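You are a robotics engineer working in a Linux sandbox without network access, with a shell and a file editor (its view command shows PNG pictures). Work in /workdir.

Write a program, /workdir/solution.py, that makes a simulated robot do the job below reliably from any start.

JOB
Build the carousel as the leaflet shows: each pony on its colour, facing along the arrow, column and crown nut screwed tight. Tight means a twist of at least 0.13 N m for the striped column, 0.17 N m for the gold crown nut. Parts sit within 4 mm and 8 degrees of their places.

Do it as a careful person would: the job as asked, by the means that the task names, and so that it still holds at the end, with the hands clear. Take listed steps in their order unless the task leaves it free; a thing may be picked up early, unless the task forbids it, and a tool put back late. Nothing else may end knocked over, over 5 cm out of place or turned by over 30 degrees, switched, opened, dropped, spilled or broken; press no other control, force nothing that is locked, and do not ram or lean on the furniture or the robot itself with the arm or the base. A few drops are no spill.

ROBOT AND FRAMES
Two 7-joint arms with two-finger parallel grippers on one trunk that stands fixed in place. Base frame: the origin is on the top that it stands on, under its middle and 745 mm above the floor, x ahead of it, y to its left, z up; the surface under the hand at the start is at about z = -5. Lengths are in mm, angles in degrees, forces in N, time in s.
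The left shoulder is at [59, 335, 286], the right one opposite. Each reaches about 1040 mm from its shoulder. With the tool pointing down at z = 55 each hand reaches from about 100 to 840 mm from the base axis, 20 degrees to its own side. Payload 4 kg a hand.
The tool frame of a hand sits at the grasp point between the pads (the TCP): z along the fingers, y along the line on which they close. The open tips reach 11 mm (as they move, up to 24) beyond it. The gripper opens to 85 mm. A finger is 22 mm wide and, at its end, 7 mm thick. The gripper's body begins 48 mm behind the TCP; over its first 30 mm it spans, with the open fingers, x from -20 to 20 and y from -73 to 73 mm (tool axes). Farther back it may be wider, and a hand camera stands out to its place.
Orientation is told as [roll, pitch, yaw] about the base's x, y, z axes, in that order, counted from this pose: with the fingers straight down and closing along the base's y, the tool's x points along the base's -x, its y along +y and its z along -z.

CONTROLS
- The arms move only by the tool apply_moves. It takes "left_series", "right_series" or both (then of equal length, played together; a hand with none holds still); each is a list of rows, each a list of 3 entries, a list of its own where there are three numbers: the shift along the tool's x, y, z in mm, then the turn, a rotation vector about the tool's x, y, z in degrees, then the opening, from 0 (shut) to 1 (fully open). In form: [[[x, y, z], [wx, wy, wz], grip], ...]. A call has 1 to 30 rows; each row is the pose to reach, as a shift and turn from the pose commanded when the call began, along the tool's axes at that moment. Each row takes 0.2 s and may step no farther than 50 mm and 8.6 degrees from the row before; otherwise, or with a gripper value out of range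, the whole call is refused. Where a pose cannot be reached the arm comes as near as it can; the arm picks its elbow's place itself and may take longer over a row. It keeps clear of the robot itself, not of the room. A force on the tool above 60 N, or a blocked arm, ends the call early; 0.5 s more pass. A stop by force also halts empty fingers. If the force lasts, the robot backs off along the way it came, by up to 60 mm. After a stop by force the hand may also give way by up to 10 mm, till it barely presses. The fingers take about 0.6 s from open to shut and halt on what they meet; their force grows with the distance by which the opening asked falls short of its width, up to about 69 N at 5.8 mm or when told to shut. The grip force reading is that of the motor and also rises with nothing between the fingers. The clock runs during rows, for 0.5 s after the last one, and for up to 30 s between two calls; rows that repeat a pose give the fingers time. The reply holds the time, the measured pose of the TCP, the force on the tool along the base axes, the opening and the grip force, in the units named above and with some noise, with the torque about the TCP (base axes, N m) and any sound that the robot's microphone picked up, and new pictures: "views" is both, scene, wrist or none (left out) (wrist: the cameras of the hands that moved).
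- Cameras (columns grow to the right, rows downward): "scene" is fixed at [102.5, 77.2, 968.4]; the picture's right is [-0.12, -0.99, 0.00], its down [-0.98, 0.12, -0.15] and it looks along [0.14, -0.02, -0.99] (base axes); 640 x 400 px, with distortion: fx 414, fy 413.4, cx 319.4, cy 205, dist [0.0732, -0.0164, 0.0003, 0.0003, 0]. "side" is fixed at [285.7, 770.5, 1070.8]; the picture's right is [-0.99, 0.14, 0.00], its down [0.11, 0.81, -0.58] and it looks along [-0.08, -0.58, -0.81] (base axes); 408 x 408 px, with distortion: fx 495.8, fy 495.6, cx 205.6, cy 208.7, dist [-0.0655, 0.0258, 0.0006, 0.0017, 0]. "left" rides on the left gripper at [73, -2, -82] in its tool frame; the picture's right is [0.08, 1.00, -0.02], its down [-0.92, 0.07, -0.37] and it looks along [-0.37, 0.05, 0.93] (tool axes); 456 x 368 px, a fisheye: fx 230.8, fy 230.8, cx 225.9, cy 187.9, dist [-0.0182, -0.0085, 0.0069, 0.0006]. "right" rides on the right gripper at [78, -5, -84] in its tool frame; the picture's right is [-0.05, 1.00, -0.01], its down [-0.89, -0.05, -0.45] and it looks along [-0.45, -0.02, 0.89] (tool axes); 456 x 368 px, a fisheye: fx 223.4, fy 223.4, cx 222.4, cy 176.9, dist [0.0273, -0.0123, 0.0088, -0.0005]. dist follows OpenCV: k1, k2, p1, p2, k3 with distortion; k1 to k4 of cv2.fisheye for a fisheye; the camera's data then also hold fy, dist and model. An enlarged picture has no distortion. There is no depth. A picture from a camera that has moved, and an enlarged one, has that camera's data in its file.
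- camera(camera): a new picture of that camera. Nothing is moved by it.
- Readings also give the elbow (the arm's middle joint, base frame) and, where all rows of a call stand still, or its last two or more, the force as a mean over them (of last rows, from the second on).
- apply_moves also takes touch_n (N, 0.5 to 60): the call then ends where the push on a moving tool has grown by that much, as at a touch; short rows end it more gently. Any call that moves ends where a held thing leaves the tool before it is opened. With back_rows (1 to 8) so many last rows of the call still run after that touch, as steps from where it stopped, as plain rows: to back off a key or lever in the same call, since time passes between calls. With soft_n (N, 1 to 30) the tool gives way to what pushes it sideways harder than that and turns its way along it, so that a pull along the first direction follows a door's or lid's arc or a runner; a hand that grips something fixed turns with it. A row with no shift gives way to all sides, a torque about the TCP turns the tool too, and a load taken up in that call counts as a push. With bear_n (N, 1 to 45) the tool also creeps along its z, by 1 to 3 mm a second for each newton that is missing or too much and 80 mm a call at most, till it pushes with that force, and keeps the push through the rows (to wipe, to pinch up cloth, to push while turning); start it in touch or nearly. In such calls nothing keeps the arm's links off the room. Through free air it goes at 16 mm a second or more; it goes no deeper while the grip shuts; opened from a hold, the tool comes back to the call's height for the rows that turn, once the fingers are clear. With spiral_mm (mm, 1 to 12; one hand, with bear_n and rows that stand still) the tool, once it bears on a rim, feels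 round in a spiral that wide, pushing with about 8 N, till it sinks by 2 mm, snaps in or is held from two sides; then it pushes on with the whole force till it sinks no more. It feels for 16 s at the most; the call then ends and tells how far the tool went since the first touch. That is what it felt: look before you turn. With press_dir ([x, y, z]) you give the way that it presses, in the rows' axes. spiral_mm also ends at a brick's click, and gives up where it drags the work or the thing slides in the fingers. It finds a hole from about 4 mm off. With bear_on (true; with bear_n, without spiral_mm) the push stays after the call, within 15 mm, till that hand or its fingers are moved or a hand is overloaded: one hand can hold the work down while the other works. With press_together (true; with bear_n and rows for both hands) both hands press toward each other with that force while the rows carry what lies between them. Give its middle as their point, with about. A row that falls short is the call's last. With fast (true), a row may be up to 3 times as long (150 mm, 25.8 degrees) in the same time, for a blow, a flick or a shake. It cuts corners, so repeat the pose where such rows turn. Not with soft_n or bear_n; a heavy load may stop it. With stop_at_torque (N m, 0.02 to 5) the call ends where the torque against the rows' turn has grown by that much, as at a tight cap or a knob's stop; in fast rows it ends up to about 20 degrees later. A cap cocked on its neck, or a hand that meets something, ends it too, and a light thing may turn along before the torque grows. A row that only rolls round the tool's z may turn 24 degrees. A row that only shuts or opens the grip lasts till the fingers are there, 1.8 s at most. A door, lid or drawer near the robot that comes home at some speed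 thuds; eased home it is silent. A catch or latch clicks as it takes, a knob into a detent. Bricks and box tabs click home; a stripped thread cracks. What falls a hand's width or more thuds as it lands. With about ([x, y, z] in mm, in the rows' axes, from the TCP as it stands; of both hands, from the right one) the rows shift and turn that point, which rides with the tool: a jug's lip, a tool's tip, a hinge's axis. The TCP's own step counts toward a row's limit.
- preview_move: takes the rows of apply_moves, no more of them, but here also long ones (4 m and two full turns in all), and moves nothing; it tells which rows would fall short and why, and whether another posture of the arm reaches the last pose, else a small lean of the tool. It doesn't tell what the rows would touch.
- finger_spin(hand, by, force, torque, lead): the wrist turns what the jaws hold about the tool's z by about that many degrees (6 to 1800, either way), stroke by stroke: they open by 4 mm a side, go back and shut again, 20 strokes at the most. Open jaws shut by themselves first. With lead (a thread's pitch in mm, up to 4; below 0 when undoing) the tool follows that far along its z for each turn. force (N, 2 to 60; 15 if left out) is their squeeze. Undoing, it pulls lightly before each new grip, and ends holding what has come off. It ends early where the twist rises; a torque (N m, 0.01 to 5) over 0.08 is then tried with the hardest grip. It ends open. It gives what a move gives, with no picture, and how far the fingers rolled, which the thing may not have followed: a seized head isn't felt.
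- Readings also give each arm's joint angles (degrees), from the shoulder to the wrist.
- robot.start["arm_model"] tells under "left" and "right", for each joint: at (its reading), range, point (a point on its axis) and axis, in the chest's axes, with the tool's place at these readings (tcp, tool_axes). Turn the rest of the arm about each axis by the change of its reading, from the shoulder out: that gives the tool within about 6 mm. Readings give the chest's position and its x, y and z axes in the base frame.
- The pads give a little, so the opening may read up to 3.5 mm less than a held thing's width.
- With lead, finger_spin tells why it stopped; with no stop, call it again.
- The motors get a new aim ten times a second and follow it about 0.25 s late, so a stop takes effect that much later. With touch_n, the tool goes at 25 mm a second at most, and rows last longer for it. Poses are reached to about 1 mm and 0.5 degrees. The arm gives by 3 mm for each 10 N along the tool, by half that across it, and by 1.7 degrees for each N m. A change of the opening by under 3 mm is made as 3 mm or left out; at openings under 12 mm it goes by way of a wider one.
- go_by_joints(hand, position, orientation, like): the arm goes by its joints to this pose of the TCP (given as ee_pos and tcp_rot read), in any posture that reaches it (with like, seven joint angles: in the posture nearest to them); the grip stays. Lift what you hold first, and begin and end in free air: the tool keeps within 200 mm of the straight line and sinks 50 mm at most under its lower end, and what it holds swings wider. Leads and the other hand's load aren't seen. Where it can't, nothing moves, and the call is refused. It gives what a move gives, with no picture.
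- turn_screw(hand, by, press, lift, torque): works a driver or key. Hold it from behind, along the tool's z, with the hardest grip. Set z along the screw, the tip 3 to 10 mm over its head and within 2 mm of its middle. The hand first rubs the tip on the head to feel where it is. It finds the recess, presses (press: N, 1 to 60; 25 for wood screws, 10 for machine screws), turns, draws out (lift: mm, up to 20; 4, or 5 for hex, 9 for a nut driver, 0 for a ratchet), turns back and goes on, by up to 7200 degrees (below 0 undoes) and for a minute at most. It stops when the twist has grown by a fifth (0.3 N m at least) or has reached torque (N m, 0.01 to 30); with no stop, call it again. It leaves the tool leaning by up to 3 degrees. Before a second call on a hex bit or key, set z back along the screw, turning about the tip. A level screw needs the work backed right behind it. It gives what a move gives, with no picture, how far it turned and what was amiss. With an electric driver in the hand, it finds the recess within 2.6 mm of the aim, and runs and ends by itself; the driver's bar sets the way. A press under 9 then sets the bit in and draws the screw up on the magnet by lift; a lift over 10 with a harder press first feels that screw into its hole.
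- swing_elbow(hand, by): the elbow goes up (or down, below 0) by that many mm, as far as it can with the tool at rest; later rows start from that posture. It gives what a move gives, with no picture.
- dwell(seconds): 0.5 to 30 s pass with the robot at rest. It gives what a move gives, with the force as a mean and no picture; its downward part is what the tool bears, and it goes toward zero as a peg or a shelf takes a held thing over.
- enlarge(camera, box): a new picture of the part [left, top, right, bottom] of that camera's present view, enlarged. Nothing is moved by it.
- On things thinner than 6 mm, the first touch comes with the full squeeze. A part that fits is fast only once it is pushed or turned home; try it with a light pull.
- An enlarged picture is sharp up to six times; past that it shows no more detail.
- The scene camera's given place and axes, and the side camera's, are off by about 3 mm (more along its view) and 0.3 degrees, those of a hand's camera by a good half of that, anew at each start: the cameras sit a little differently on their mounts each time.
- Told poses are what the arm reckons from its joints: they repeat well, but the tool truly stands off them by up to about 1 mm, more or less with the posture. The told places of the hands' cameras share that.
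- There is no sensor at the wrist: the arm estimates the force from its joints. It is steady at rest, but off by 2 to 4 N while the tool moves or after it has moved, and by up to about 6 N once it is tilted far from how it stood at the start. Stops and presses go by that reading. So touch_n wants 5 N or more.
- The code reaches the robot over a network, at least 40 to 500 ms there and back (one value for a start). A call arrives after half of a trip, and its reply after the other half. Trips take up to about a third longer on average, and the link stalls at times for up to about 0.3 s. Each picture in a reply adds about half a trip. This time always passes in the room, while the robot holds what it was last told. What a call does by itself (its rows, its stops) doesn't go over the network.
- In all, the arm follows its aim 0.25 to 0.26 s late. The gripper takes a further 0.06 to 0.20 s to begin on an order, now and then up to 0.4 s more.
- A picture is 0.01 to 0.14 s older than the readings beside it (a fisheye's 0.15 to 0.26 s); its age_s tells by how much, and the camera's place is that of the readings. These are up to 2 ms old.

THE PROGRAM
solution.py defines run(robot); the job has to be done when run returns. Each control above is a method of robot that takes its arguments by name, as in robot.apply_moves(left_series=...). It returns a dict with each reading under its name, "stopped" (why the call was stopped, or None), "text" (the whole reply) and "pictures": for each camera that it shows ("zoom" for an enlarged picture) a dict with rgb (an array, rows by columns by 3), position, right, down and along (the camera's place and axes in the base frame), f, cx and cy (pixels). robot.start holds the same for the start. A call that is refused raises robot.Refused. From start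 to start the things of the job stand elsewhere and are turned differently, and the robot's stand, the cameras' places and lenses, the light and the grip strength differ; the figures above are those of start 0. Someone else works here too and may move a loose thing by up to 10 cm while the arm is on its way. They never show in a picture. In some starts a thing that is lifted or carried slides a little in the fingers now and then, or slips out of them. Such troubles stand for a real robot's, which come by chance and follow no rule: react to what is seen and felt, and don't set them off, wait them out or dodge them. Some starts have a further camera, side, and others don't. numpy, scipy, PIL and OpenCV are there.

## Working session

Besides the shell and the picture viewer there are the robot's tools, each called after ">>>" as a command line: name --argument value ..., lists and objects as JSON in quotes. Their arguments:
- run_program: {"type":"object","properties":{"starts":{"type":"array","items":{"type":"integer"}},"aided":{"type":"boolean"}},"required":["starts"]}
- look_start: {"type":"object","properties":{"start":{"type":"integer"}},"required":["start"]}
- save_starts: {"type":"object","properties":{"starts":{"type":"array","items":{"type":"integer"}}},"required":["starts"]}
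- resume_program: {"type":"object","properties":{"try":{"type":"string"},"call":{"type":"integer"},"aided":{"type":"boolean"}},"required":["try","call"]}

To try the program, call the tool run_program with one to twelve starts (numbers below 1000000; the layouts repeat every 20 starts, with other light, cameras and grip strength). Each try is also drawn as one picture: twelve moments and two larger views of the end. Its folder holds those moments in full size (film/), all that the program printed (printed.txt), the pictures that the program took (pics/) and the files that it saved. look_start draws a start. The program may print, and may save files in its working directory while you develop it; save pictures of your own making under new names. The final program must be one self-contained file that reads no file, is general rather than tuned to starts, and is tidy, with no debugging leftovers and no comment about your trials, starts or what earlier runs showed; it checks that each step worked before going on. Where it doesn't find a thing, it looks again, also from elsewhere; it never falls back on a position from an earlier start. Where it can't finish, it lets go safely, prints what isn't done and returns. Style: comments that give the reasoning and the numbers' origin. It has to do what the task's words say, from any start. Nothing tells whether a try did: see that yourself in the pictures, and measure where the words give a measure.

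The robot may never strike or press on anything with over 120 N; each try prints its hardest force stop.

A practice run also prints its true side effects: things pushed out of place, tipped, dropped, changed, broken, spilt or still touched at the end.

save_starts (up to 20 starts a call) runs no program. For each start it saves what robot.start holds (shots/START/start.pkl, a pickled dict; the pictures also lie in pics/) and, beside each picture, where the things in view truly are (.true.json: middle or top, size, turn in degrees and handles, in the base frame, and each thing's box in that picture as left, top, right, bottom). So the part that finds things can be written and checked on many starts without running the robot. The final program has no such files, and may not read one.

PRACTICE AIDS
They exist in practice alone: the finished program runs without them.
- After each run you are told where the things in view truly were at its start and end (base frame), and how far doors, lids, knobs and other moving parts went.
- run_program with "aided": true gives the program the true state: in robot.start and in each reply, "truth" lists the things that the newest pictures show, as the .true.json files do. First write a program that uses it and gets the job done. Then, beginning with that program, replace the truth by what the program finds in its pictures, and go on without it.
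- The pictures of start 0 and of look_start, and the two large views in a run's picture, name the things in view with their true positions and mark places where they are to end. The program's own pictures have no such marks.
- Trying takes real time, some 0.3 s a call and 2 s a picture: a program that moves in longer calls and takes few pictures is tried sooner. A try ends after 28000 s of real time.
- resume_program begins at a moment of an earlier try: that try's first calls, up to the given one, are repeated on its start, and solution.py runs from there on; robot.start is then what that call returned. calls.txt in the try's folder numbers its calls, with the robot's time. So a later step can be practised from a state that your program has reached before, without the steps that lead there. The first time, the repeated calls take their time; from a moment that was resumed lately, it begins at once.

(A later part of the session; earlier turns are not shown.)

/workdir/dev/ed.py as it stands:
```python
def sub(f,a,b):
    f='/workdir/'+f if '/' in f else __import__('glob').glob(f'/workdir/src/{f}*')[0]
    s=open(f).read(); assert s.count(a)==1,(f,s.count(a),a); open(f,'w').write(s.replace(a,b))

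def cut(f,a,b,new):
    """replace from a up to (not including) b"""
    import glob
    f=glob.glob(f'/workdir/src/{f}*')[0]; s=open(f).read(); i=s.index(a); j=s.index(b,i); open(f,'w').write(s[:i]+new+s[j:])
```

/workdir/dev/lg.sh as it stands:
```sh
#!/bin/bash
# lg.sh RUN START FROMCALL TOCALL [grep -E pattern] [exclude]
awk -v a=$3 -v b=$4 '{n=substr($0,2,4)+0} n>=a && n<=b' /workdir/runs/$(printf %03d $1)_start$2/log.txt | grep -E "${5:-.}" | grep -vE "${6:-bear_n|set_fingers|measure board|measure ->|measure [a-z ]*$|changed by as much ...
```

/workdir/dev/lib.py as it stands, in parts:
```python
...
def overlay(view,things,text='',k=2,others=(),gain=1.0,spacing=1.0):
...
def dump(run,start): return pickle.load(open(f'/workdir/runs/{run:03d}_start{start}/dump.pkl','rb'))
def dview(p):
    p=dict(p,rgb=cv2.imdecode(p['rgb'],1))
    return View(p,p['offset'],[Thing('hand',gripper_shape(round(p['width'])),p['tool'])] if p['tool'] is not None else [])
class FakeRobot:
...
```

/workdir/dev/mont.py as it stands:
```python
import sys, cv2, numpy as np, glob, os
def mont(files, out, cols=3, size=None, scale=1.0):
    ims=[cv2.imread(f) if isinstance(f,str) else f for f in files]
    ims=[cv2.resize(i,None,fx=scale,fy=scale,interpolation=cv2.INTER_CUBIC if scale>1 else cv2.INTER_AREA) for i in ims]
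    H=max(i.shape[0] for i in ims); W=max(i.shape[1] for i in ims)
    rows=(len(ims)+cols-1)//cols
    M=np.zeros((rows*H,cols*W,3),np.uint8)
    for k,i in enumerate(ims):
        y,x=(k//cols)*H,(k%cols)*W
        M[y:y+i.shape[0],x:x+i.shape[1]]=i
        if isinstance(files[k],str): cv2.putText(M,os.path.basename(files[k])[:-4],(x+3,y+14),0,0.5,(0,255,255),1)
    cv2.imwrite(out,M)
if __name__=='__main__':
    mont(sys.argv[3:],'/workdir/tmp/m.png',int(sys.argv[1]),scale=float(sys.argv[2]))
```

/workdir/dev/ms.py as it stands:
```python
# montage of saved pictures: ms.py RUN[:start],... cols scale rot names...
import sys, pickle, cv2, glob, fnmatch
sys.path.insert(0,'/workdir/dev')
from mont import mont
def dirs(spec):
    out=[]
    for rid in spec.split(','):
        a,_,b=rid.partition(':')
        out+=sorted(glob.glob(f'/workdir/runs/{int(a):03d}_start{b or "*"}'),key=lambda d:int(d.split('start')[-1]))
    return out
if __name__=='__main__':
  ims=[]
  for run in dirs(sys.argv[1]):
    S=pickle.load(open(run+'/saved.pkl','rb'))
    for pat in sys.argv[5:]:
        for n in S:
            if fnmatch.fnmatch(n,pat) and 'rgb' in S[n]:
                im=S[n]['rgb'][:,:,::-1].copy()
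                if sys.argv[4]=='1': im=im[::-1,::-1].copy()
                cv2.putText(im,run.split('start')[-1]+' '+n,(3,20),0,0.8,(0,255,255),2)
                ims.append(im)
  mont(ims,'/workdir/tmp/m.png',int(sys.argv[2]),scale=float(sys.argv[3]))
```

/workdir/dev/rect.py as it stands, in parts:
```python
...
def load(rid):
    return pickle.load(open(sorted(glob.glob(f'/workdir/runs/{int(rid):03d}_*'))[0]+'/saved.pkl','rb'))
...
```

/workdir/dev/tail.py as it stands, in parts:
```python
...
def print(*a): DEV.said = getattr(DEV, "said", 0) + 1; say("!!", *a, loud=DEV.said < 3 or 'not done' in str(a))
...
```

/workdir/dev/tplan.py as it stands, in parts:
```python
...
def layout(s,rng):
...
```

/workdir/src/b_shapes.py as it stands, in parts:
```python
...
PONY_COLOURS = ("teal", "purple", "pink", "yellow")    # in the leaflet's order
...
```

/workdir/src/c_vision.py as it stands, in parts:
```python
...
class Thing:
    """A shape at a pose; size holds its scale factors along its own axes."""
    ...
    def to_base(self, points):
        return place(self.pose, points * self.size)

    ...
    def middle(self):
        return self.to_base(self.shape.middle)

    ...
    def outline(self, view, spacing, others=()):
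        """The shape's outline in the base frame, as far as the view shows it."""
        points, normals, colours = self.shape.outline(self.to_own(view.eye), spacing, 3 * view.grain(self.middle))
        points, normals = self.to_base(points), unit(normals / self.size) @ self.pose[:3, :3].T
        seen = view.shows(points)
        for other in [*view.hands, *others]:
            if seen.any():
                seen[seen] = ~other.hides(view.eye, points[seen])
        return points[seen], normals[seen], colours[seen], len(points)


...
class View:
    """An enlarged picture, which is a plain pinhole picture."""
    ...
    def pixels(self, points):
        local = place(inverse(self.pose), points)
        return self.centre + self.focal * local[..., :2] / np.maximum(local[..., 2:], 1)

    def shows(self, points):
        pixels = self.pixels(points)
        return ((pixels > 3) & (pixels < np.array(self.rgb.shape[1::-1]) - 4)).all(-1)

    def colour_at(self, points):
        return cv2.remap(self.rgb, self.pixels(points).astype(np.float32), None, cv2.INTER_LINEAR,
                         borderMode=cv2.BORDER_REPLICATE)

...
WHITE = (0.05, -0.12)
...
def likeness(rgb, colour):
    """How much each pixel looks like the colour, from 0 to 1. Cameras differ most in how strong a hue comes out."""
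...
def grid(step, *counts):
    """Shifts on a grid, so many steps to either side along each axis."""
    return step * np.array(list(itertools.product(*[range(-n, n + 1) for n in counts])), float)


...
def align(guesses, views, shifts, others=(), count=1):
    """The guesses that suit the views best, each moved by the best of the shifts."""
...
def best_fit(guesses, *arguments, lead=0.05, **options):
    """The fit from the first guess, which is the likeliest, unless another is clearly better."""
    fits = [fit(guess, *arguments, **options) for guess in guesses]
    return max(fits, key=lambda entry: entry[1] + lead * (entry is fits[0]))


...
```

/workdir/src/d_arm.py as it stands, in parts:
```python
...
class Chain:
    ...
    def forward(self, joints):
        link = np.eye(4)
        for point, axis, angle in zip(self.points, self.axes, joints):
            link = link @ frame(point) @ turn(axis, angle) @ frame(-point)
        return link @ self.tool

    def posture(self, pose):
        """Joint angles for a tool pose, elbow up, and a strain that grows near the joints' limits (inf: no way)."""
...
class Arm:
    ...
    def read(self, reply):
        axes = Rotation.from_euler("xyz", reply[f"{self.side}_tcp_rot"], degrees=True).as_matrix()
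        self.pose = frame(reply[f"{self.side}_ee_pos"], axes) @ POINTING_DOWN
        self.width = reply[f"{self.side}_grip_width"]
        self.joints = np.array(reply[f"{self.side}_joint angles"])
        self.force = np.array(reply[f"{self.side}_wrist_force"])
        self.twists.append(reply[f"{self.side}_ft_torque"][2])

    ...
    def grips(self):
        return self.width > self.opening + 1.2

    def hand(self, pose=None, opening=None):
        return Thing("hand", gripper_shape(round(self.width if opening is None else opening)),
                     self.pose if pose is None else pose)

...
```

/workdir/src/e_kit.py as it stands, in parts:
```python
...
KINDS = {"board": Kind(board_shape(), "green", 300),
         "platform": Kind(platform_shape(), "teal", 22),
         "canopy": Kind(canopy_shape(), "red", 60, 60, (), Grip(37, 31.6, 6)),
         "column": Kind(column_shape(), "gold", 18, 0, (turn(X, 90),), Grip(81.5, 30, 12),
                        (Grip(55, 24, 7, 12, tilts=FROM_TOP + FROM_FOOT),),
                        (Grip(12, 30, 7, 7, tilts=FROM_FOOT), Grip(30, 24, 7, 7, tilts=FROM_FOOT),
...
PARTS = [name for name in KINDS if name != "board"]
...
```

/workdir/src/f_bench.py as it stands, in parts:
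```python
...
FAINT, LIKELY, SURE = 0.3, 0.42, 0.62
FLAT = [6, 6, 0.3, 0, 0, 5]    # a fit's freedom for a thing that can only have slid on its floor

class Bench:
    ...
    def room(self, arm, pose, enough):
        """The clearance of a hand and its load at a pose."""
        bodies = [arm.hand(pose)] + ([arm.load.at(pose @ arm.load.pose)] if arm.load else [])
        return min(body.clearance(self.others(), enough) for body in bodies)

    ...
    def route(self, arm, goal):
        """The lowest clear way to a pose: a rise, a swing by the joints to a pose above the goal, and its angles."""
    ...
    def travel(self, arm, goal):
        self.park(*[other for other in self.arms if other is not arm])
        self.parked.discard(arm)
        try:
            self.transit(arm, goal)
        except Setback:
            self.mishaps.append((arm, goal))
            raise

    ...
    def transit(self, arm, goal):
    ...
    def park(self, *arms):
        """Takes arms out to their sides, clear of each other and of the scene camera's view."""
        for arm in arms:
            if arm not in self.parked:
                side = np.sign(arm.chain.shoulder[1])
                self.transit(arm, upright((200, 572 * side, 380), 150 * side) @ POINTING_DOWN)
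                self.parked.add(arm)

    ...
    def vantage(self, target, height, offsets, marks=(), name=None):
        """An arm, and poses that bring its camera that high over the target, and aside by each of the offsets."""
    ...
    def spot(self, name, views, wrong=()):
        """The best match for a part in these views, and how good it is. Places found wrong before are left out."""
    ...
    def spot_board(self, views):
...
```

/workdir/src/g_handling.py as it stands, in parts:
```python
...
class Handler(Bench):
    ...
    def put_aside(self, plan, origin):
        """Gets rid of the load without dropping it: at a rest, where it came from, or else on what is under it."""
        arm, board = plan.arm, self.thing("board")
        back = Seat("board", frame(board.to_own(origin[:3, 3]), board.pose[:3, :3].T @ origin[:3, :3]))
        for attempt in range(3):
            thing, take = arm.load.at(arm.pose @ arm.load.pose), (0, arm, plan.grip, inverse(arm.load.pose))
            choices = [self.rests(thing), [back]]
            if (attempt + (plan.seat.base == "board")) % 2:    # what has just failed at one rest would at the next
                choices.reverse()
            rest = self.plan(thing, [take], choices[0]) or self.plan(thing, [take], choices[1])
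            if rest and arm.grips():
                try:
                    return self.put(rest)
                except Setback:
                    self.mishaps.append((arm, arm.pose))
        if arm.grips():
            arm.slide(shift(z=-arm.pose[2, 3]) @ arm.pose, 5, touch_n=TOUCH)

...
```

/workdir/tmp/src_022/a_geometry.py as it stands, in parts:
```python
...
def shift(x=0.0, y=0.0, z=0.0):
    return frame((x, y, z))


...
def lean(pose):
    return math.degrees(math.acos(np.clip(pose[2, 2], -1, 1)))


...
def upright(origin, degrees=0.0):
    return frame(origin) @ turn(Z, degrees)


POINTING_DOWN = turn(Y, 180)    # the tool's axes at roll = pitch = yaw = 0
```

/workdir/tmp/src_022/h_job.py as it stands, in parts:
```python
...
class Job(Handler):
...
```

```bash
cd /workdir && ls runs/023_start53/pics | head -12; ls shots/13/pics; for s in 52 53 54 55 56 57 58 59 60 61 62 63; do echo "$s $(grep -m1 'spot_board' runs/023_start$s/log.txt | sed 's/  */ /g; s/.*board m/m/; s/moved \[[^]]*\]//') | $(grep -m1 'spot -> pennant' runs/023_start$s/log.txt | sed 's/  */ /g; s/.*-> //') | $(grep -m1 'spot -> nut' runs/023_start$s/log.txt | sed 's/  */ /g; s/.*-> //')"; done; python3 - <<'EOF'
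import json,glob
for s in list(range(12,20))+[0,1,2,3]:
    T={}
    for f in glob.glob(f'/workdir/shots/{s}/pics/*.true.json'):
        for t in json.load(open(f))['things']: T[t['name']]=t
    print(s,[(k[:12],t['centre'],t['yaw'],t['tilt']) for k,t in T.items() if any(w in k for w in('board','pennant','nut'))])
EOF
```

```text
000_left.json
000_left.png
000_right.json
000_right.png
000_scene.json
000_scene.png
000_side.json
000_side.png
004_zoom.json
004_zoom.png
005_zoom.json
005_zoom.png
000_left.json
000_left.png
000_left.true.json
000_right.json
000_right.png
000_right.true.json
000_scene.json
000_scene.png
000_scene.true.json
000_side.json
000_side.png
000_side.true.json
52 m=0.69  [328.4 -78.2 -1.9] yaw -92.6 lean 0.2  | pennant m=0.73 [456.3 218.8 2.6] yaw 38.8 lean 88.1 | nut m=0.86 [ 88.2 -190.1 10.5] yaw -62.7 lean 88.8
53 m=0.70  [310.4 -36.1 -2.5] yaw -59.5 lean 0.3  | pennant m=0.82 [244.7 224.2 -2.7] yaw -111.9 lean 0.3 | nut m=0.76 [ 414.5 -342.2 10.8] yaw 84.8 lean 90.0
54 m=0.57  [354.9 -26.8 -2.2] yaw -81.8 lean 0.2  | pennant m=0.79 [402.7 264.3 0.7] yaw 107.8 lean 85.7 | nut m=0.79 [148.4 -93.1 11. ] yaw 83.0 lean 89.8
55 m=0.54  [326.8 14.5 -2.5] yaw -95.7 lean 1.3  | pennant m=0.81 [473.9 241. -0.3] yaw -114.7 lean 87.1 | nut m=0.84 [ 65.7 -109.4 15.2] yaw 92.2 lean 114.8
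56 m=0.53  [298.9 -35.1 -2.9] yaw -94.2 lean 0.8  | pennant m=0.80 [435.7 253.8 0.9] yaw -51.5 lean 87.1 | nut m=0.86 [ 179.1 -228. 10.1] yaw -20.9 lean 88.0
57 m=0.72  [335.6 -39.5 -2.5] yaw -98.0 lean 0.4  | pennant m=0.74 [412.6 320.4 0.4] yaw -63.0 lean 88.6 | nut m=0.81 [ 190.1 -174.8 15.9] yaw -62.4 lean 114.4
58 m=0.76  [277.6 -15.8 -2.5] yaw -88.7 lean 0.2  | pennant m=0.84 [227.2 205.6 -2.5] yaw -140.7 lean 0.4 | nut m=0.58 [ 45.5 -84.8 10.1] yaw -13.5 lean 89.9
59 m=0.78  [244.6 -52.9 -3.3] yaw -81.0 lean 0.6  | pennant m=0.72 [345.4 221.7 -3.4] yaw -126.2 lean 0.2 | nut m=0.54 [56.4 43.4 15. ] yaw 40.7 lean 115.0
60 m=0.73  [315.6 72.6 -2.1] yaw -79.7 lean 0.4  | pennant m=0.77 [325.2 218.6 0.8] yaw 159.4 lean 87.3 | nut m=0.73 [ 202.5 -173.5 -2.3] yaw -0.9 lean 2.4
61 m=0.70  [364.5 14.9 -2.7] yaw -79.0 lean 0.4  | pennant m=0.89 [269.9 282.7 -2.9] yaw -126.4 lean 0.3 | nut m=0.77 [251.1 -71.8 9.8] yaw 26.1 lean 90.5
62 m=0.65  [335.5 -0.9 -3.5] yaw -80.7 lean 0.4  | pennant m=0.68 [242.9 352.1 -2.4] yaw 20.3 lean 82.8 | nut m=0.74 [ 161.2 -114.4 9.1] yaw -1.1 lean 90.1
63 m=0.74  [282.3 15.2 -3.4] yaw -86.1 lean 0.3  | pennant m=0.72 [282.2 360.7 -0.5] yaw -47.6 lean 84.9 | nut m=0.92 [ 198.1 -221.1 8.8] yaw -134.9 lean 89.6
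12 [('blue pennant', [480.0, 204.0, 1.0], 41.0, 90), ('gold crown n', [73.0, -195.0, 9.0], 26.0, 87), ('green work b', [325.0, -75.0, 5.0], -93.0, 0)]
13 [('blue pennant', [272.0, 228.0, 8.0], -71.0, 87), ('gold crown n', [423.0, -348.0, 18.0], 174.0, 90), ('green work b', [303.0, -43.0, 9.0], -60.0, 0)]
14 [('blue pennant', [424.0, 287.0, 5.0], 108.0, 90), ('gold crown n', [166.0, -92.0, 10.0], 175.0, 88), ('green work b', [353.0, -23.0, 6.0], -82.0, 0)]
15 [('blue pennant', [448.0, 246.0, -1.0], -115.0, 87), ('gold crown n', [85.0, -108.0, 3.0], -173.0, 89), ('green work b', [331.0, 18.0, 0.0], -96.0, 0)]
16 [('blue pennant', [419.0, 235.0, 4.0], -52.0, 87), ('gold crown n', [173.0, -233.0, 15.0], 159.0, 90), ('green work b', [297.0, -26.0, 5.0], -94.0, 0)]
17 [('blue pennant', [390.0, 306.0, 4.0], -64.0, 87), ('gold crown n', [175.0, -174.0, 17.0], 49.0, 90), ('green work b', [332.0, -33.0, 8.0], -98.0, 0)]
18 [('blue pennant', [252.0, 220.0, 0.0], -25.0, 87), ('gold crown n', [39.0, -113.0, 4.0], 71.0, 89), ('green work b', [273.0, -26.0, 1.0], -89.0, 0)]
19 [('blue pennant', [333.0, 243.0, 5.0], 86.0, 98), ('gold crown n', [98.0, -100.0, 12.0], -128.0, 87), ('green work b', [243.0, -53.0, 8.0], -81.0, 0)]
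0 [('blue pennant', [320.0, 253.0, 4.0], 159.0, 87), ('gold crown n', [200.0, -169.0, 11.0], -79.0, 0), ('green work b', [312.0, 77.0, 4.0], -80.0, 0)]
1 [('blue pennant', [282.0, 314.0, 3.0], -8.0, 81), ('gold crown n', [250.0, -86.0, 15.0], 156.0, 90), ('green work b', [354.0, 15.0, 6.0], -79.0, 0)]
2 [('blue pennant', [264.0, 330.0, -2.0], 18.0, 81), ('gold crown n', [164.0, -126.0, 6.0], 90.0, 90), ('green work b', [336.0, 2.0, 3.0], -81.0, 0)]
3 [('blue pennant', [273.0, 333.0, -3.0], -50.0, 81), ('gold crown n', [191.0, -211.0, 9.0], -89.0, 90), ('green work b', [287.0, 14.0, 0.0], -86.0, 0)]
```

```bash
cd /workdir && python3 -c "
import cv2,numpy as np
a=[cv2.imread(f) for f in ['runs/023_start53/pics/000_scene.png','shots/13/pics/000_scene.png','runs/023_start59/pics/000_scene.png','shots/19/pics/000_scene.png']]
cv2.imwrite('tmp/m.png',np.vstack([np.hstack(a[:2]),np.hstack(a[2:])]))"
```

```text
(no output)
```

View /workdir/tmp/m.png

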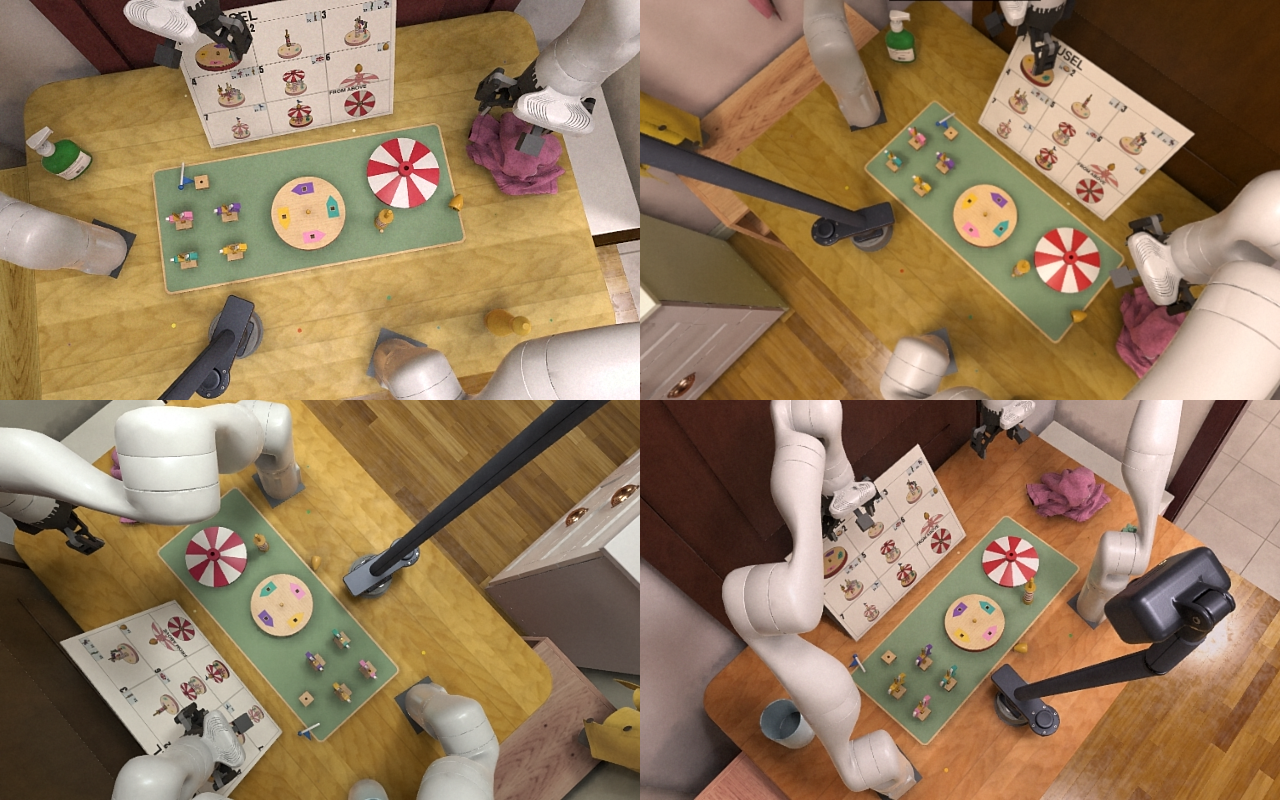

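```bash
cd /workdir && cat > tmp/t3.py <<'EOF'
exec(open('/workdir/dev/lib.py').read())
ims=[]
for s,p,yaw in ((53,[244.7,224.2,-2.7],-111.9),(59,[345.4,221.7,-3.4],-126.2),(58,[227.2,205.6,-2.5],-140.7),(61,[269.9,282.7,-2.9],-126.4)):
    best=None
    for f in sorted(glob.glob(f'/workdir/runs/023_start{s}/pics/*_zoom.json'))[:6]:
        j=json.load(open(f)); j['rgb']=cv2.imread(f[:-4]+'png')[:,:,::-1]
        v=View(j); th=Thing('pennant',KINDS['pennant'].shape,upright(p,yaw))
        px=v.pixels(th.middle); h,w=v.rgb.shape[:2]; m=min(px[0],px[1],w-px[0],h-px[1])
        if best is None or m>best[0]: best=(m,v,th,px)
    m,v,th,px=best
    for things in ([],[th]):
        im=overlay(v,things,k=3); im=cv2.copyMakeBorder(im,200,200,200,200,0); x,y=(px*3+200).astype(int); ims.append(im[y-160:y+160,x-160:x+160])
cv2.imwrite('/workdir/tmp/m.png',np.vstack([np.hstack(ims[:4]),np.hstack(ims[4:])]))
EOF
python3 tmp/t3.py
```

```text
(no output)
```

View /workdir/tmp/m.png

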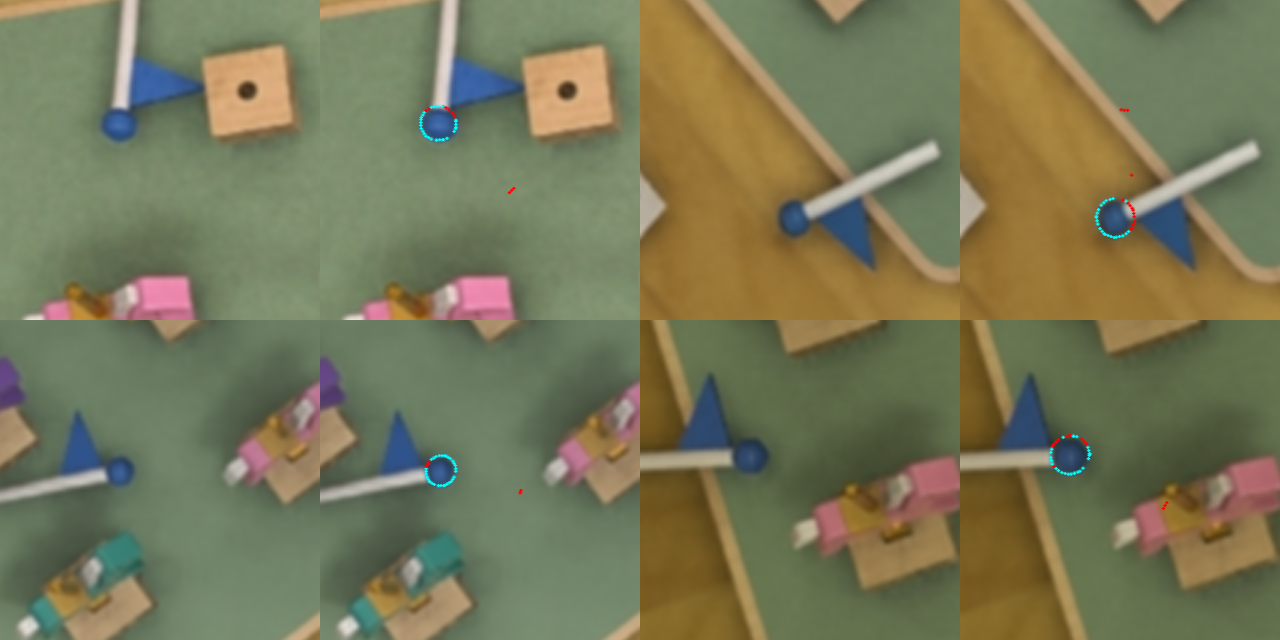

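```bash
cd /workdir && cat > tmp/e1.py <<'EOF'
import sys; sys.path.insert(0,'dev')
from ed import *
sub('c_','''        """The shape's outline in the base frame, as far as the view shows it."""''',
'''        """The shape's outline in the base frame, as far as the view shows it, and how many points make up the whole.

        The whole counts as 150 mm at least, or a mere knob would pass for a part that is seen end on.
        """''')
sub('c_','colours[seen], len(points)\n','colours[seen], max(len(points), 150 / spacing)\n')
sub('d_','''    def hand(self, pose=None, opening=None):''','''    def folded(self, degrees):
        """The tool's pose with the arm drawn in, high over the work, and swung out to its side by that angle."""
        x, y, _ = self.chain.shoulder
        return upright((x, y, 380), np.sign(y) * degrees) @ upright((276, 0, 0), np.sign(y) * 90) @ POINTING_DOWN

    def hand(self, pose=None, opening=None):''')
sub('f_','''        self.parked.discard(arm)
        try:
            self.transit(arm, goal)''','''        if arm in self.parked:
            self.parked.remove(arm)
            self.transit(arm, arm.folded(READY))
        try:
            self.transit(arm, goal)''')
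sub('f_','''                side = np.sign(arm.chain.shoulder[1])
                self.transit(arm, upright((200, 572 * side, 380), 150 * side) @ POINTING_DOWN)
''','''                self.transit(arm, arm.folded(READY))
                self.transit(arm, arm.folded(PARKED))
''')
sub('f_','''FLAT = [6''','''READY, PARKED = -25, 60    # between these angles an arm swings folded, as the wall may be near
FLAT = [6''')
sub('g_','''        for attempt in range(3):
            thing, take =''','''        for attempt in range(3 * arm.grips()):
            thing, take =''')
EOF
python3 tmp/e1.py; cat > tmp/t4.py <<'EOF'
import sys; sys.argv=['x']; __name__='x'
exec(open('/workdir/dev/tplan.py').read())
# routes between the folded poses and all planned looks / grips / seats
rng=np.random.default_rng(1)
def way(j,arm,a,b):
    arm.pose=a; arm.joints=arm.chain.posture(a)[0]; arm.width=85
    try: rise,last,q=j.route(arm,b)
    except NoWay: return -1
    return min(j.room(arm,shift(z=rise*(1-s))@arm.chain.forward(arm.joints+s*(q-arm.joints)),60) for s in np.linspace(0.15,0.85,8))
for s in range(20):
    j=layout(s,rng); out=[]
    for arm in j.arms:
        p0=arm.pose
        out.append(f"{arm.side[0]} start {way(j,arm,p0,arm.folded(READY)):.0f} park {way(j,arm,arm.folded(READY),arm.folded(PARKED)):.0f} |")
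    for n in PARTS:
        if n not in j.poses: continue
        th=j.thing(n); c=th.to_base(th.shape.corners)
        arm,poses=j.vantage(th.middle,165+np.ptp(c[:,2])/2,(-60,60),c[::5],n)
        out.append(f"{n[:3]} {min(way(j,arm,arm.folded(READY),poses[0]),way(j,arm,poses[1],arm.folded(READY))):.0f}")
    print(s,*out,flush=True)
EOF
python3 tmp/t4.py
```

```text
0 l start 60 park 60 | r start 60 park 60 | pla 56 can 60 col 60 tea 55 pur 60 pin 60 yel 51 nut 17 pen 38
1 l start 60 park 60 | r start 60 park 60 | pla 48 can 60 col 60 tea 60 pur 60 pin 60 yel 60 nut 21 pen 41
2 l start 60 park 60 | r start 60 park 60 | pla 32 can 60 col 60 tea 60 pur 60 pin 60 yel 60 nut 28 pen 46
3 l start 60 park 60 | r start 60 park 60 | pla 53 can 60 col 60 tea 60 pur 60 pin 60 yel 60 nut 43 pen 55
4 l start 52 park 60 | r start 25 park 60 | pla 60 can 53 col 60 tea 58 pur 60 pin 53 yel 60 nut 48 pen 33
5 l start 60 park 60 | r start 60 park 60 | pla 54 can 60 col 45 tea 60 pur 60 pin 55 yel 52 nut 50 pen 33
6 l start 60 park 60 | r start 60 park 60 | pla 57 can 49 col 60 tea 60 pur 60 pin 60 yel 60 nut 49 pen 53
7 l start 60 park 60 | r start 60 park 60 | pla 45 can 60 col 60 tea 60 pur 60 pin 60 yel 60 nut 60 pen 47
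8 l start 60 park 60 | r start 60 park 60 | pla 51 can 60 col 60 tea 50 pur 60 pin 60 yel 60 nut 34 pen 44
9 l start 60 park 60 | r start 60 park 60 | pla 52 can 55 col 60 tea 60 pur 60 pin 50 yel 60 nut 23 pen 45
10 l start 47 park 60 | r start 60 park 60 | pla 55 can 60 col 60 tea 60 pur 60 pin 53 yel 60 nut 19 pen 45
11 l start 28 park 60 | r start 60 park 60 | pla 53 can 58 col 60 tea 60 pur 60 pin 60 yel 60 nut 60 pen 30
12 l start 60 park 60 | r start 60 park 60 | pla 60 can 49 col 60 tea 60 pur 55 pin 60 yel 55 nut 24 pen 55
13 l start 53 park 60 | r start 60 park 60 | pla 60 can 60 col 60 tea 44 pur 60 pin 60 yel 60 nut 57 pen 43
14 l start 60 park 60 | r start 60 park 60 | pla 32 can 60 col 60 tea 60 pur 60 pin 60 yel 60 nut 40 pen 27
15 l start 60 park 60 | r start 60 park 60 | pla 45 can 49 col 60 tea 60 pur 56 pin 60 yel 54 nut 38 pen 41
16 l start 60 park 60 | r start 60 park 60 | pla 60 can 51 col 60 tea 60 pur 60 pin 55 yel 55 nut 26 pen 44
17 l start 60 park 60 | r start 60 park 60 | pla 48 can 60 col 60 tea 60 pur 60 pin 60 yel 60 nut 22 pen 38
18 l start 59 park 60 | r start 60 park 60 | pla 60 can 39 col 60 tea 57 pur 55 pin 59 yel 60 nut 20 pen 45
19 l start 60 park 60 | r start 42 park 60 | pla 39 can 60 col 60 tea 60 pur 60 pin 60 yel 60 nut 44 pen 41
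```

```bash
cd /workdir && cat > dev/tsurv.py <<'EOF'
# tsurv.py RUN starts...: the survey's first batch, from the saved zooms
exec(open('/workdir/dev/lib.py').read())
for s in sys.argv[2:]:
    views=[]
    for f in sorted(glob.glob(f'/workdir/runs/{int(sys.argv[1]):03d}_start{s}/pics/*_zoom.json'))[:6]:
        p=json.load(open(f)); p['rgb']=cv2.imread(f[:-4]+'png')[:,:,::-1]; views.append(View(p))
    j=Job(FakeRobot(int(s))); j.spot_board(views); out=[]
    for n in PARTS:
        th,m=j.spot(n,views)
        if m>LIKELY: j.poses[n]=th.pose
        out.append(f'{n[:3]} {m:.2f}'+(f' l{lean(th.pose):.0f} {th.middle[:2].round()}' if n in('nut','pennant') else ''))
    print(s,*out,flush=True)
EOF
python3 dev/tsurv.py 23 52 53 54 55 56 57 & python3 dev/tsurv.py 23 58 59 60 61 62 63; wait; W=150 dev/lg.sh 23 59 8 75 "nut|!!" | head -30
```

```text
52 pla 0.84 can 0.84 col 0.80 tea 0.84 pur 0.82 pin 0.76 yel 0.74 nut 0.86 l89 [  74. -197.] pen 0.73 l88 [484. 203.]
53 pla 0.90 can 0.78 col 0.57 tea 0.79 pur 0.73 pin 0.75 yel 0.70 nut 0.76 l90 [ 430. -344.] pen 0.72 l87 [277. 238.]
58 pla 0.90 can 0.71 col 0.66 tea 0.70 pur 0.73 pin 0.23 yel 0.70 nut 0.58 l90 [  42. -100.] pen 0.73 l88 [256. 230.]
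54 pla 0.85 can 0.12 col 0.25 tea 0.80 pur 0.76 pin 0.78 yel 0.74 nut 0.79 l90 [164. -95.] pen 0.79 l86 [427. 284.]
59 pla 0.87 can 0.70 col 0.52 tea 0.60 pur 0.67 pin 0.16 yel 0.47 nut 0.54 l115 [66. 32.] pen 0.74 l89 [331. 244.]
60 pla 0.89 can 0.75 col 0.60 tea 0.75 pur 0.73 pin 0.67 yel 0.74 nut 0.73 l2 [ 202. -173.] pen 0.77 l87 [324. 250.]
55 pla 0.88 can 0.53 col 0.65 tea 0.60 pur 0.61 pin 0.38 yel 0.61 nut 0.65 l115 [  83. -107.] pen 0.81 l87 [442. 243.]
61 pla 0.92 can 0.86 col 0.73 tea 0.72 pur 0.76 pin 0.74 yel 0.73 nut 0.77 l90 [258. -86.] pen 0.84 l86 [291. 315.]
62 pla 0.85 can 0.74 col 0.74 tea 0.80 pur 0.77 pin 0.74 yel 0.81 nut 0.74 l90 [ 161. -130.] pen 0.68 l83 [264. 329.]
56 pla 0.81 can 0.81 col 0.71 tea 0.74 pur 0.73 pin 0.72 yel 0.74 nut 0.85 l88 [ 175. -242.] pen 0.80 l87 [420. 226.]
57 pla 0.91 can 0.82 col 0.83 tea 0.73 pur 0.81 pin 0.80 yel 0.78 nut 0.81 l114 [ 177. -181.] pen 0.73 l89 [392. 296.]
63 pla 0.90 can 0.83 col 0.77 tea 0.76 pur 0.76 pin 0.75 yel 0.78 nut 0.92 l90 [ 187. -210.] pen 0.72 l85 [268. 332.]
8 spot -> nut m=0.54 [56.4 43.4 15.] yaw 40.7 lean 115.0
11 spot -> nut m=0.26 [117.4 280.1 13.7] yaw 14.8 lean 114.2
27 fit#7 measure nut m=0.20 [63.2 29.1 16.7] yaw 37.8 lean 112.3 
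27 spot -> nut m=0.30 [80.9 26.4 15.6] yaw -2.8 lean 89.9
27 spot -> nut m=0.35 [84. -23.3 17.] yaw -164.4 lean 89.8
27 fit#8 measure nut m=0.25 [70.3 -30.4 -1.6] yaw -162.0 lean 90.1 
29 spot -> nut m=0.42 [93.5 15.3 16.1] yaw -128.5 lean 87.5
35 fit#9 measure nut m=0.23 [87. 15. 7.5] yaw -122.0 lean 94.9 
35 spot -> nut m=0.36 [97.1 -3.4 17.7] yaw -152.4 lean 92.7
35 fit#10 measure nut m=0.29 [97.8 -4.9 18.7] yaw -150.8 lean 93.9 
35 spot -> nut m=0.27 [77.2 17.9 23.2] yaw 133.8 lean 115.5
44 spot -> nut m=0.49 [92.8 -108.2 22.2] yaw 133.3 lean 115.7
55 fit#12 measure nut m=0.40 [91.7 -112. 22.6] yaw 145.9 lean 121.1 
55 spot -> nut m=0.37 [110. -104.8 22.9] yaw -91.4 lean 114.1
55 fit#13 measure nut m=0.36 [111.5 -99. 12.9] yaw -86.9 lean 105.1 
55 spot -> nut m=0.71 [87.9 -112.5 13.5] yaw 141.6 lean 90.0
55 fit#14 measure nut m=0.69 [87.9 -112.7 11.8] yaw 142.4 lean 88.1 
55 misfit -> nut [-138.3 208.9 -42.] yaw 118.6 lean 88.2
60 fit#16 sight nut m=0.48 [87.6 -112.8 11.7] yaw 141.3 lean 87.8 
60 fit#17 sight nut m=0.48 [87.6 -113. 11.7] yaw 142.0 lean 87.8 
71 fit#18 check_load nut m=0.62 [318.6 16.2 26.6] yaw 1.2 lean 19.6 
71 fit#19 check_load nut m=0.43 [318.4 15.2 19.8] yaw 1.8 lean 24.0 
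```

```bash
cd /workdir && for s in 54 55 58 59; do echo == $s; grep "spot ->" runs/023_start$s/log.txt | awk '{n=substr($0,2,4)+0} n<25' | sed 's/  */ /g; s/\] spot ->//; s/ yaw.*//' | tr '\n' ';' | cut -c1-900; echo; done; python3 -c "
import cv2,numpy as np,glob
a=[]
for s in (54,55,58,59):
    r=[cv2.imread(f) for f in sorted(glob.glob(f'runs/023_start{s}/pics/*_zoom.png'))[:6]]
    a.append(np.hstack([cv2.resize(i,(400,300)) for i in r[1::2]]))
cv2.imwrite('tmp/m.png',np.vstack(a))"
```

```text
== 54
[ 8 7.4 platform m=0.85 [336.4 -29.4 19.8];[ 8 7.4 platform m=0.85 [336.4 -29.4 19.6];[ 8 7.4 canopy m=0.12 [ 515.3 -261.2 -3.7];[ 8 7.4 column m=0.25 [243.6 217.9 -1.5];[ 8 7.4 teal pony m=0.80 [245.4 223.1 -2.4];[ 8 7.4 purple pony m=0.76 [259.3 126.6 -2.6];[ 8 7.4 pink pony m=0.78 [327.1 235. -2.8];[ 8 7.4 yellow pony m=0.74 [341.1 138.4 -2.1];[ 8 7.4 nut m=0.79 [148.4 -93.1 11. ];[ 8 7.4 pennant m=0.79 [402.7 264.3 0.7];[ 11 39.5 canopy m=0.03 [450.9 287.2 -3.2];[ 11 39.5 column m=0.14 [409. 204.7 -1.6];[ 14 46.5 canopy m=0.09 [ 80.1 374.5 -1.5];[ 14 46.5 column m=0.25 [308.3 224.4 -3. ];[ 17 53.0 canopy m=0.04 [ 49.7 -13.4 -0.5];[ 17 53.0 column m=0.17 [64.5 49.5 10.8];[ 20 59.7 canopy m=0.05 [558.5 4.7 -2.4];[ 20 59.7 column m=0.17 [352.2 139.4 -1.8];[ 23 67.1 canopy m=0.03 [313.9 263.6 -2.4];[ 23 67.1 column m=0.10 [138.7 303.7 14.9];

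== 55
[ 8 7.8 platform m=0.88 [308. 17.2 20. ];[ 8 7.8 platform m=0.88 [308.4 16.5 16.5];[ 8 7.8 canopy m=0.53 [ 338.5 -208.7 -6.5];[ 8 7.8 column m=0.65 [ 230.3 -136.1 -3.4];[ 8 7.8 teal pony m=0.60 [273.5 178.2 -2.8];[ 8 7.8 purple pony m=0.61 [351.8 171.5 -3.3];[ 8 7.8 pink pony m=0.38 [ 279. -245.4 -3. ];[ 8 7.8 yellow pony m=0.61 [281.7 270.2 -2.4];[ 8 7.8 nut m=0.84 [ 65.7 -109.4 15.2];[ 8 7.8 pennant m=0.81 [473.9 241. -0.3];[ 11 46.0 canopy m=0.03 [356.1 247.5 -3.3];[ 11 46.0 teal pony m=0.57 [274.8 181.4 -3. ];[ 11 46.0 purple pony m=0.65 [364.5 268.3 -3.3];[ 11 46.0 pink pony m=0.63 [354.4 174. -2.1];[ 11 46.0 yellow pony m=0.54 [283.7 275.1 -2.3];

== 58
[ 8 7.3 platform m=0.90 [258.3 -16.6 19.6];[ 8 7.3 platform m=0.90 [258.4 -16.6 19.2];[ 8 7.3 canopy m=0.71 [ 327. -194.1 1.8];[ 8 7.3 column m=0.66 [ 198. -165. -2.4];[ 8 7.3 teal pony m=0.70 [199.1 246.6 -2.3];[ 8 7.3 purple pony m=0.73 [281.9 249.2 -2.6];[ 8 7.3 pink pony m=0.23 [ 422.3 -220. 49.1];[ 8 7.3 yellow pony m=0.70 [284.2 150.4 -2.3];[ 8 7.3 nut m=0.58 [ 45.5 -84.8 10.1];[ 8 7.3 pennant m=0.84 [227.2 205.6 -2.5];[ 11 43.7 pink pony m=0.71 [195. 142.5 -1.4];[ 11 43.7 nut m=0.44 [278.1 94.3 16.1];

== 59
[ 8 16.2 platform m=0.88 [225.5 -55.8 18.9];[ 8 16.2 platform m=0.87 [225.5 -55.9 17.9];[ 8 16.2 canopy m=0.70 [ 300.4 -248.2 -2.6];[ 8 16.2 column m=0.52 [ 186.8 -207.2 -4. ];[ 8 16.2 teal pony m=0.60 [147.7 94.9 -2.9];[ 8 16.2 purple pony m=0.67 [229.6 108.5 -3. ];[ 8 16.2 pink pony m=0.16 [ 313.7 -185.6 9.5];[ 8 16.2 yellow pony m=0.47 [ 80.9 -37. 49.3];[ 8 16.2 nut m=0.54 [56.4 43.4 15. ];[ 8 16.2 pennant m=0.72 [345.4 221.7 -3.4];[ 11 53.4 column m=0.21 [210.1 194.8 -2.3];[ 11 53.4 teal pony m=0.11 [117.5 182.3 50.5];[ 11 53.4 pink pony m=0.69 [130. 189.5 -0.7];[ 11 53.4 yellow pony m=0.60 [211.1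 202.9 0.4];[ 11 53.4 nut m=0.26 [117.4 280.1 13.7];
```

View /workdir/tmp/m.png

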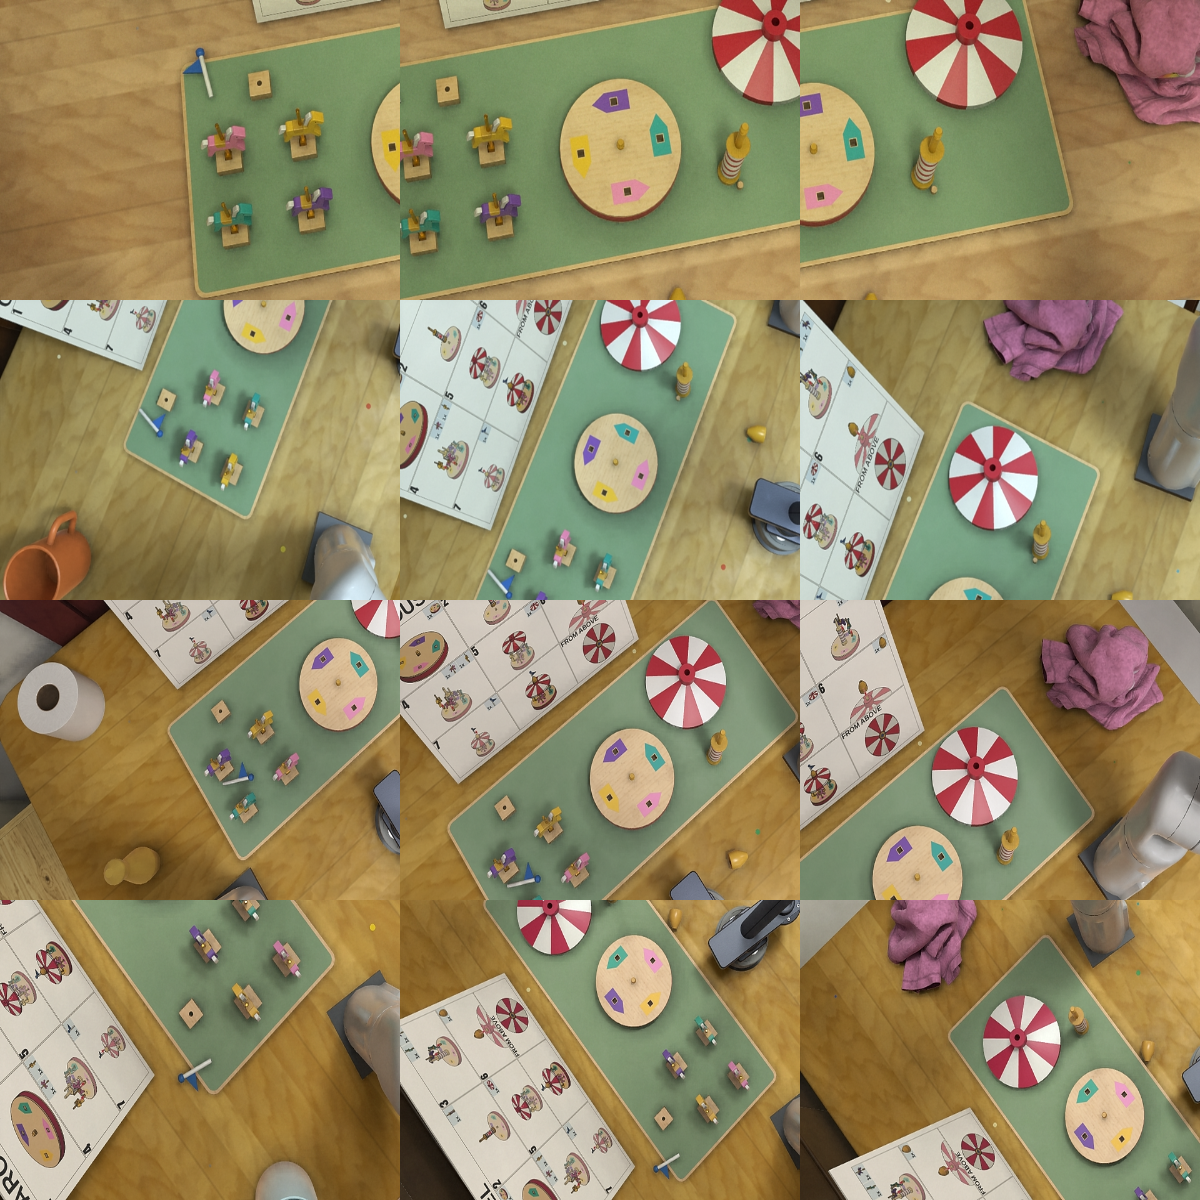

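```bash
cd /workdir && cat > dev/tcol.py <<'EOF'
exec(open('/workdir/dev/lib.py').read())
out=[]
for d in sorted(glob.glob('/workdir/runs/0[12][1267]_start*/dump.pkl'))[int(sys.argv[1])::2]:
    try: D=pickle.load(open(d,'rb'))['views']
    except Exception: continue
    n={}
    last=[p['state'] for c,p in D.items() if len(p['state']['built'])==1 and len(p['state']['poses'])>=10]
    if not last: continue
    for c,p in D.items():
        st=p['state'] if p['side'] else last[-1]
        if not p['side'] and c>12: continue
        v=dview(p)
        for col in PONY_COLOURS:
            nm=col+' pony'; key=(col,p['side'])
            if nm not in st['poses'] or n.get(key,0)>=3: continue
            th=Thing(nm,KINDS[nm].shape,st['poses'][nm],st['size'])
            if not v.shows(th.middle[None])[0]: continue
            t=next((t for t in p['truth'] or [] if col in t['name'] and 'pony' in t['name']),None)
            if t is None or np.linalg.norm(t['centre']-th.middle)>20: continue
            th,m=best_fit(align([th],[v],grid(2,4,4,0)),[v],[4,4,1,4,4,6])
            if m<0.45: continue
            corners=np.array([k.mean(0) for name,k in th.shape.pieces if name==col])
            rgb=v.colour_at(th.to_base(corners)[:,None]+grid(1.5,1,1,1)).reshape(-1,3)
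            small=v.rgb[::4,::4].reshape(-1,3); g=small[(likeness(small,'green')>0.6)&(small[:,1]>small[:,0]*1.02)]
            out.append((d.split('/')[-2],c,p['side'],col,m,rgb,np.median(g,0) if len(g)>200 else None,[likeness(rgb,r).mean() for r in PONY_COLOURS])); n[key]=n.get(key,0)+1
pickle.dump(out,open(f'/workdir/tmp/col{sys.argv[1]}.pkl','wb')); print(len(out))
EOF
timeout 560 python3 dev/tcol.py 0 & timeout 560 python3 dev/tcol.py 1; wait
```

```text
663
692
```

```bash
cd /workdir && cat > tmp/t5.py <<'EOF'
exec(open('/workdir/dev/lib.py').read())
A=sum((pickle.load(open(f'/workdir/tmp/col{k}.pkl','rb')) for k in (0,1)),[])
for cam in ('scene','hand'):
  for col in PONY_COLOURS:
    B=[a for a in A if a[3]==col and (a[2] is None)==(cam=='scene')]
    H=[]
    for a in B:
        r,g,b=np.log(a[5]+10).T; x,y=np.median(r-g)-WHITE[0],np.median(b-g)-WHITE[1]
        H.append((math.degrees(math.atan2(y,x)),math.hypot(x,y),np.median(r-b), (np.median(r)-np.log(a[6][0]+10)) if a[6] is not None else np.nan, (np.median(r-b)-np.log((a[6][0]+10)/(a[6][2]+10))) if a[6] is not None else np.nan))
    H=np.array(H); L=np.array([a[7] for a in B]); i=PONY_COLOURS.index(col)
    other=np.delete(L,i,1).max(1)
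    print(cam,col,len(B),'rejected',(L[:,i]*1.3<other).sum(),'passes as rival',(other*1.3>L[:,i]).sum())
    for k,nm in enumerate(('angle','sat','r-b','r vs board','r-b vs board')):
        if col in('pink','purple'): print('    ',nm,np.nanpercentile(H[:,k],[0,1,5,50,95,99,100]))
EOF
python3 tmp/t5.py
```

```text
scene teal 139 rejected 0 passes as rival 0
scene purple 138 rejected 0 passes as rival 0
     angle [48.81 51.09 55.57 64.32 71.15 73.2  74.06]
     sat [0.33 0.34 0.44 0.56 0.73 0.75 0.75]
     r-b [-0.24 -0.23 -0.2  -0.09  0.04  0.1   0.13]
     r vs board [-0.3  -0.28 -0.21 -0.08  0.01  0.04  0.05]
     r-b vs board [-0.32 -0.31 -0.29 -0.24 -0.13 -0.12 -0.1 ]
scene pink 137 rejected 0 passes as rival 13
     angle [ 8.6   9.27 17.74 27.32 39.89 40.65 41.65]
     sat [0.33 0.34 0.35 0.45 0.57 0.61 0.61]
     r-b [0.2  0.22 0.24 0.38 0.5  0.52 0.54]
     r vs board [0.22 0.25 0.3  0.39 0.5  0.51 0.53]
     r-b vs board [0.13 0.14 0.14 0.23 0.31 0.35 0.35]
scene yellow 125 rejected 0 passes as rival 0
hand teal 208 rejected 11 passes as rival 15
hand purple 211 rejected 8 passes as rival 18
     angle [-77.88 -63.63   7.37  60.4   71.21  73.73  76.19]
     sat [0.02 0.07 0.12 0.52 0.7  0.76 0.78]
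     r-b [-0.25 -0.22 -0.19 -0.03  0.23  0.84  1.1 ]
     r vs board [-0.72 -0.66 -0.51 -0.12  0.15  0.33  0.36]
     r-b vs board [-0.38 -0.34 -0.3  -0.19  0.06  0.7   0.85]
hand pink 199 rejected 2 passes as rival 7
     angle [-73.43 -46.79  -7.8   19.25  33.14  38.78  42.84]
     sat [0.04 0.07 0.22 0.45 0.56 0.6  0.62]
     r-b [0.19 0.22 0.29 0.45 0.63 0.71 0.77]
     r vs board [-0.73 -0.24 -0.1   0.19  0.48  0.7   0.8 ]
     r-b vs board [0.11 0.11 0.15 0.29 0.44 0.5  0.72]
hand yellow 198 rejected 0 passes as rival 1
```

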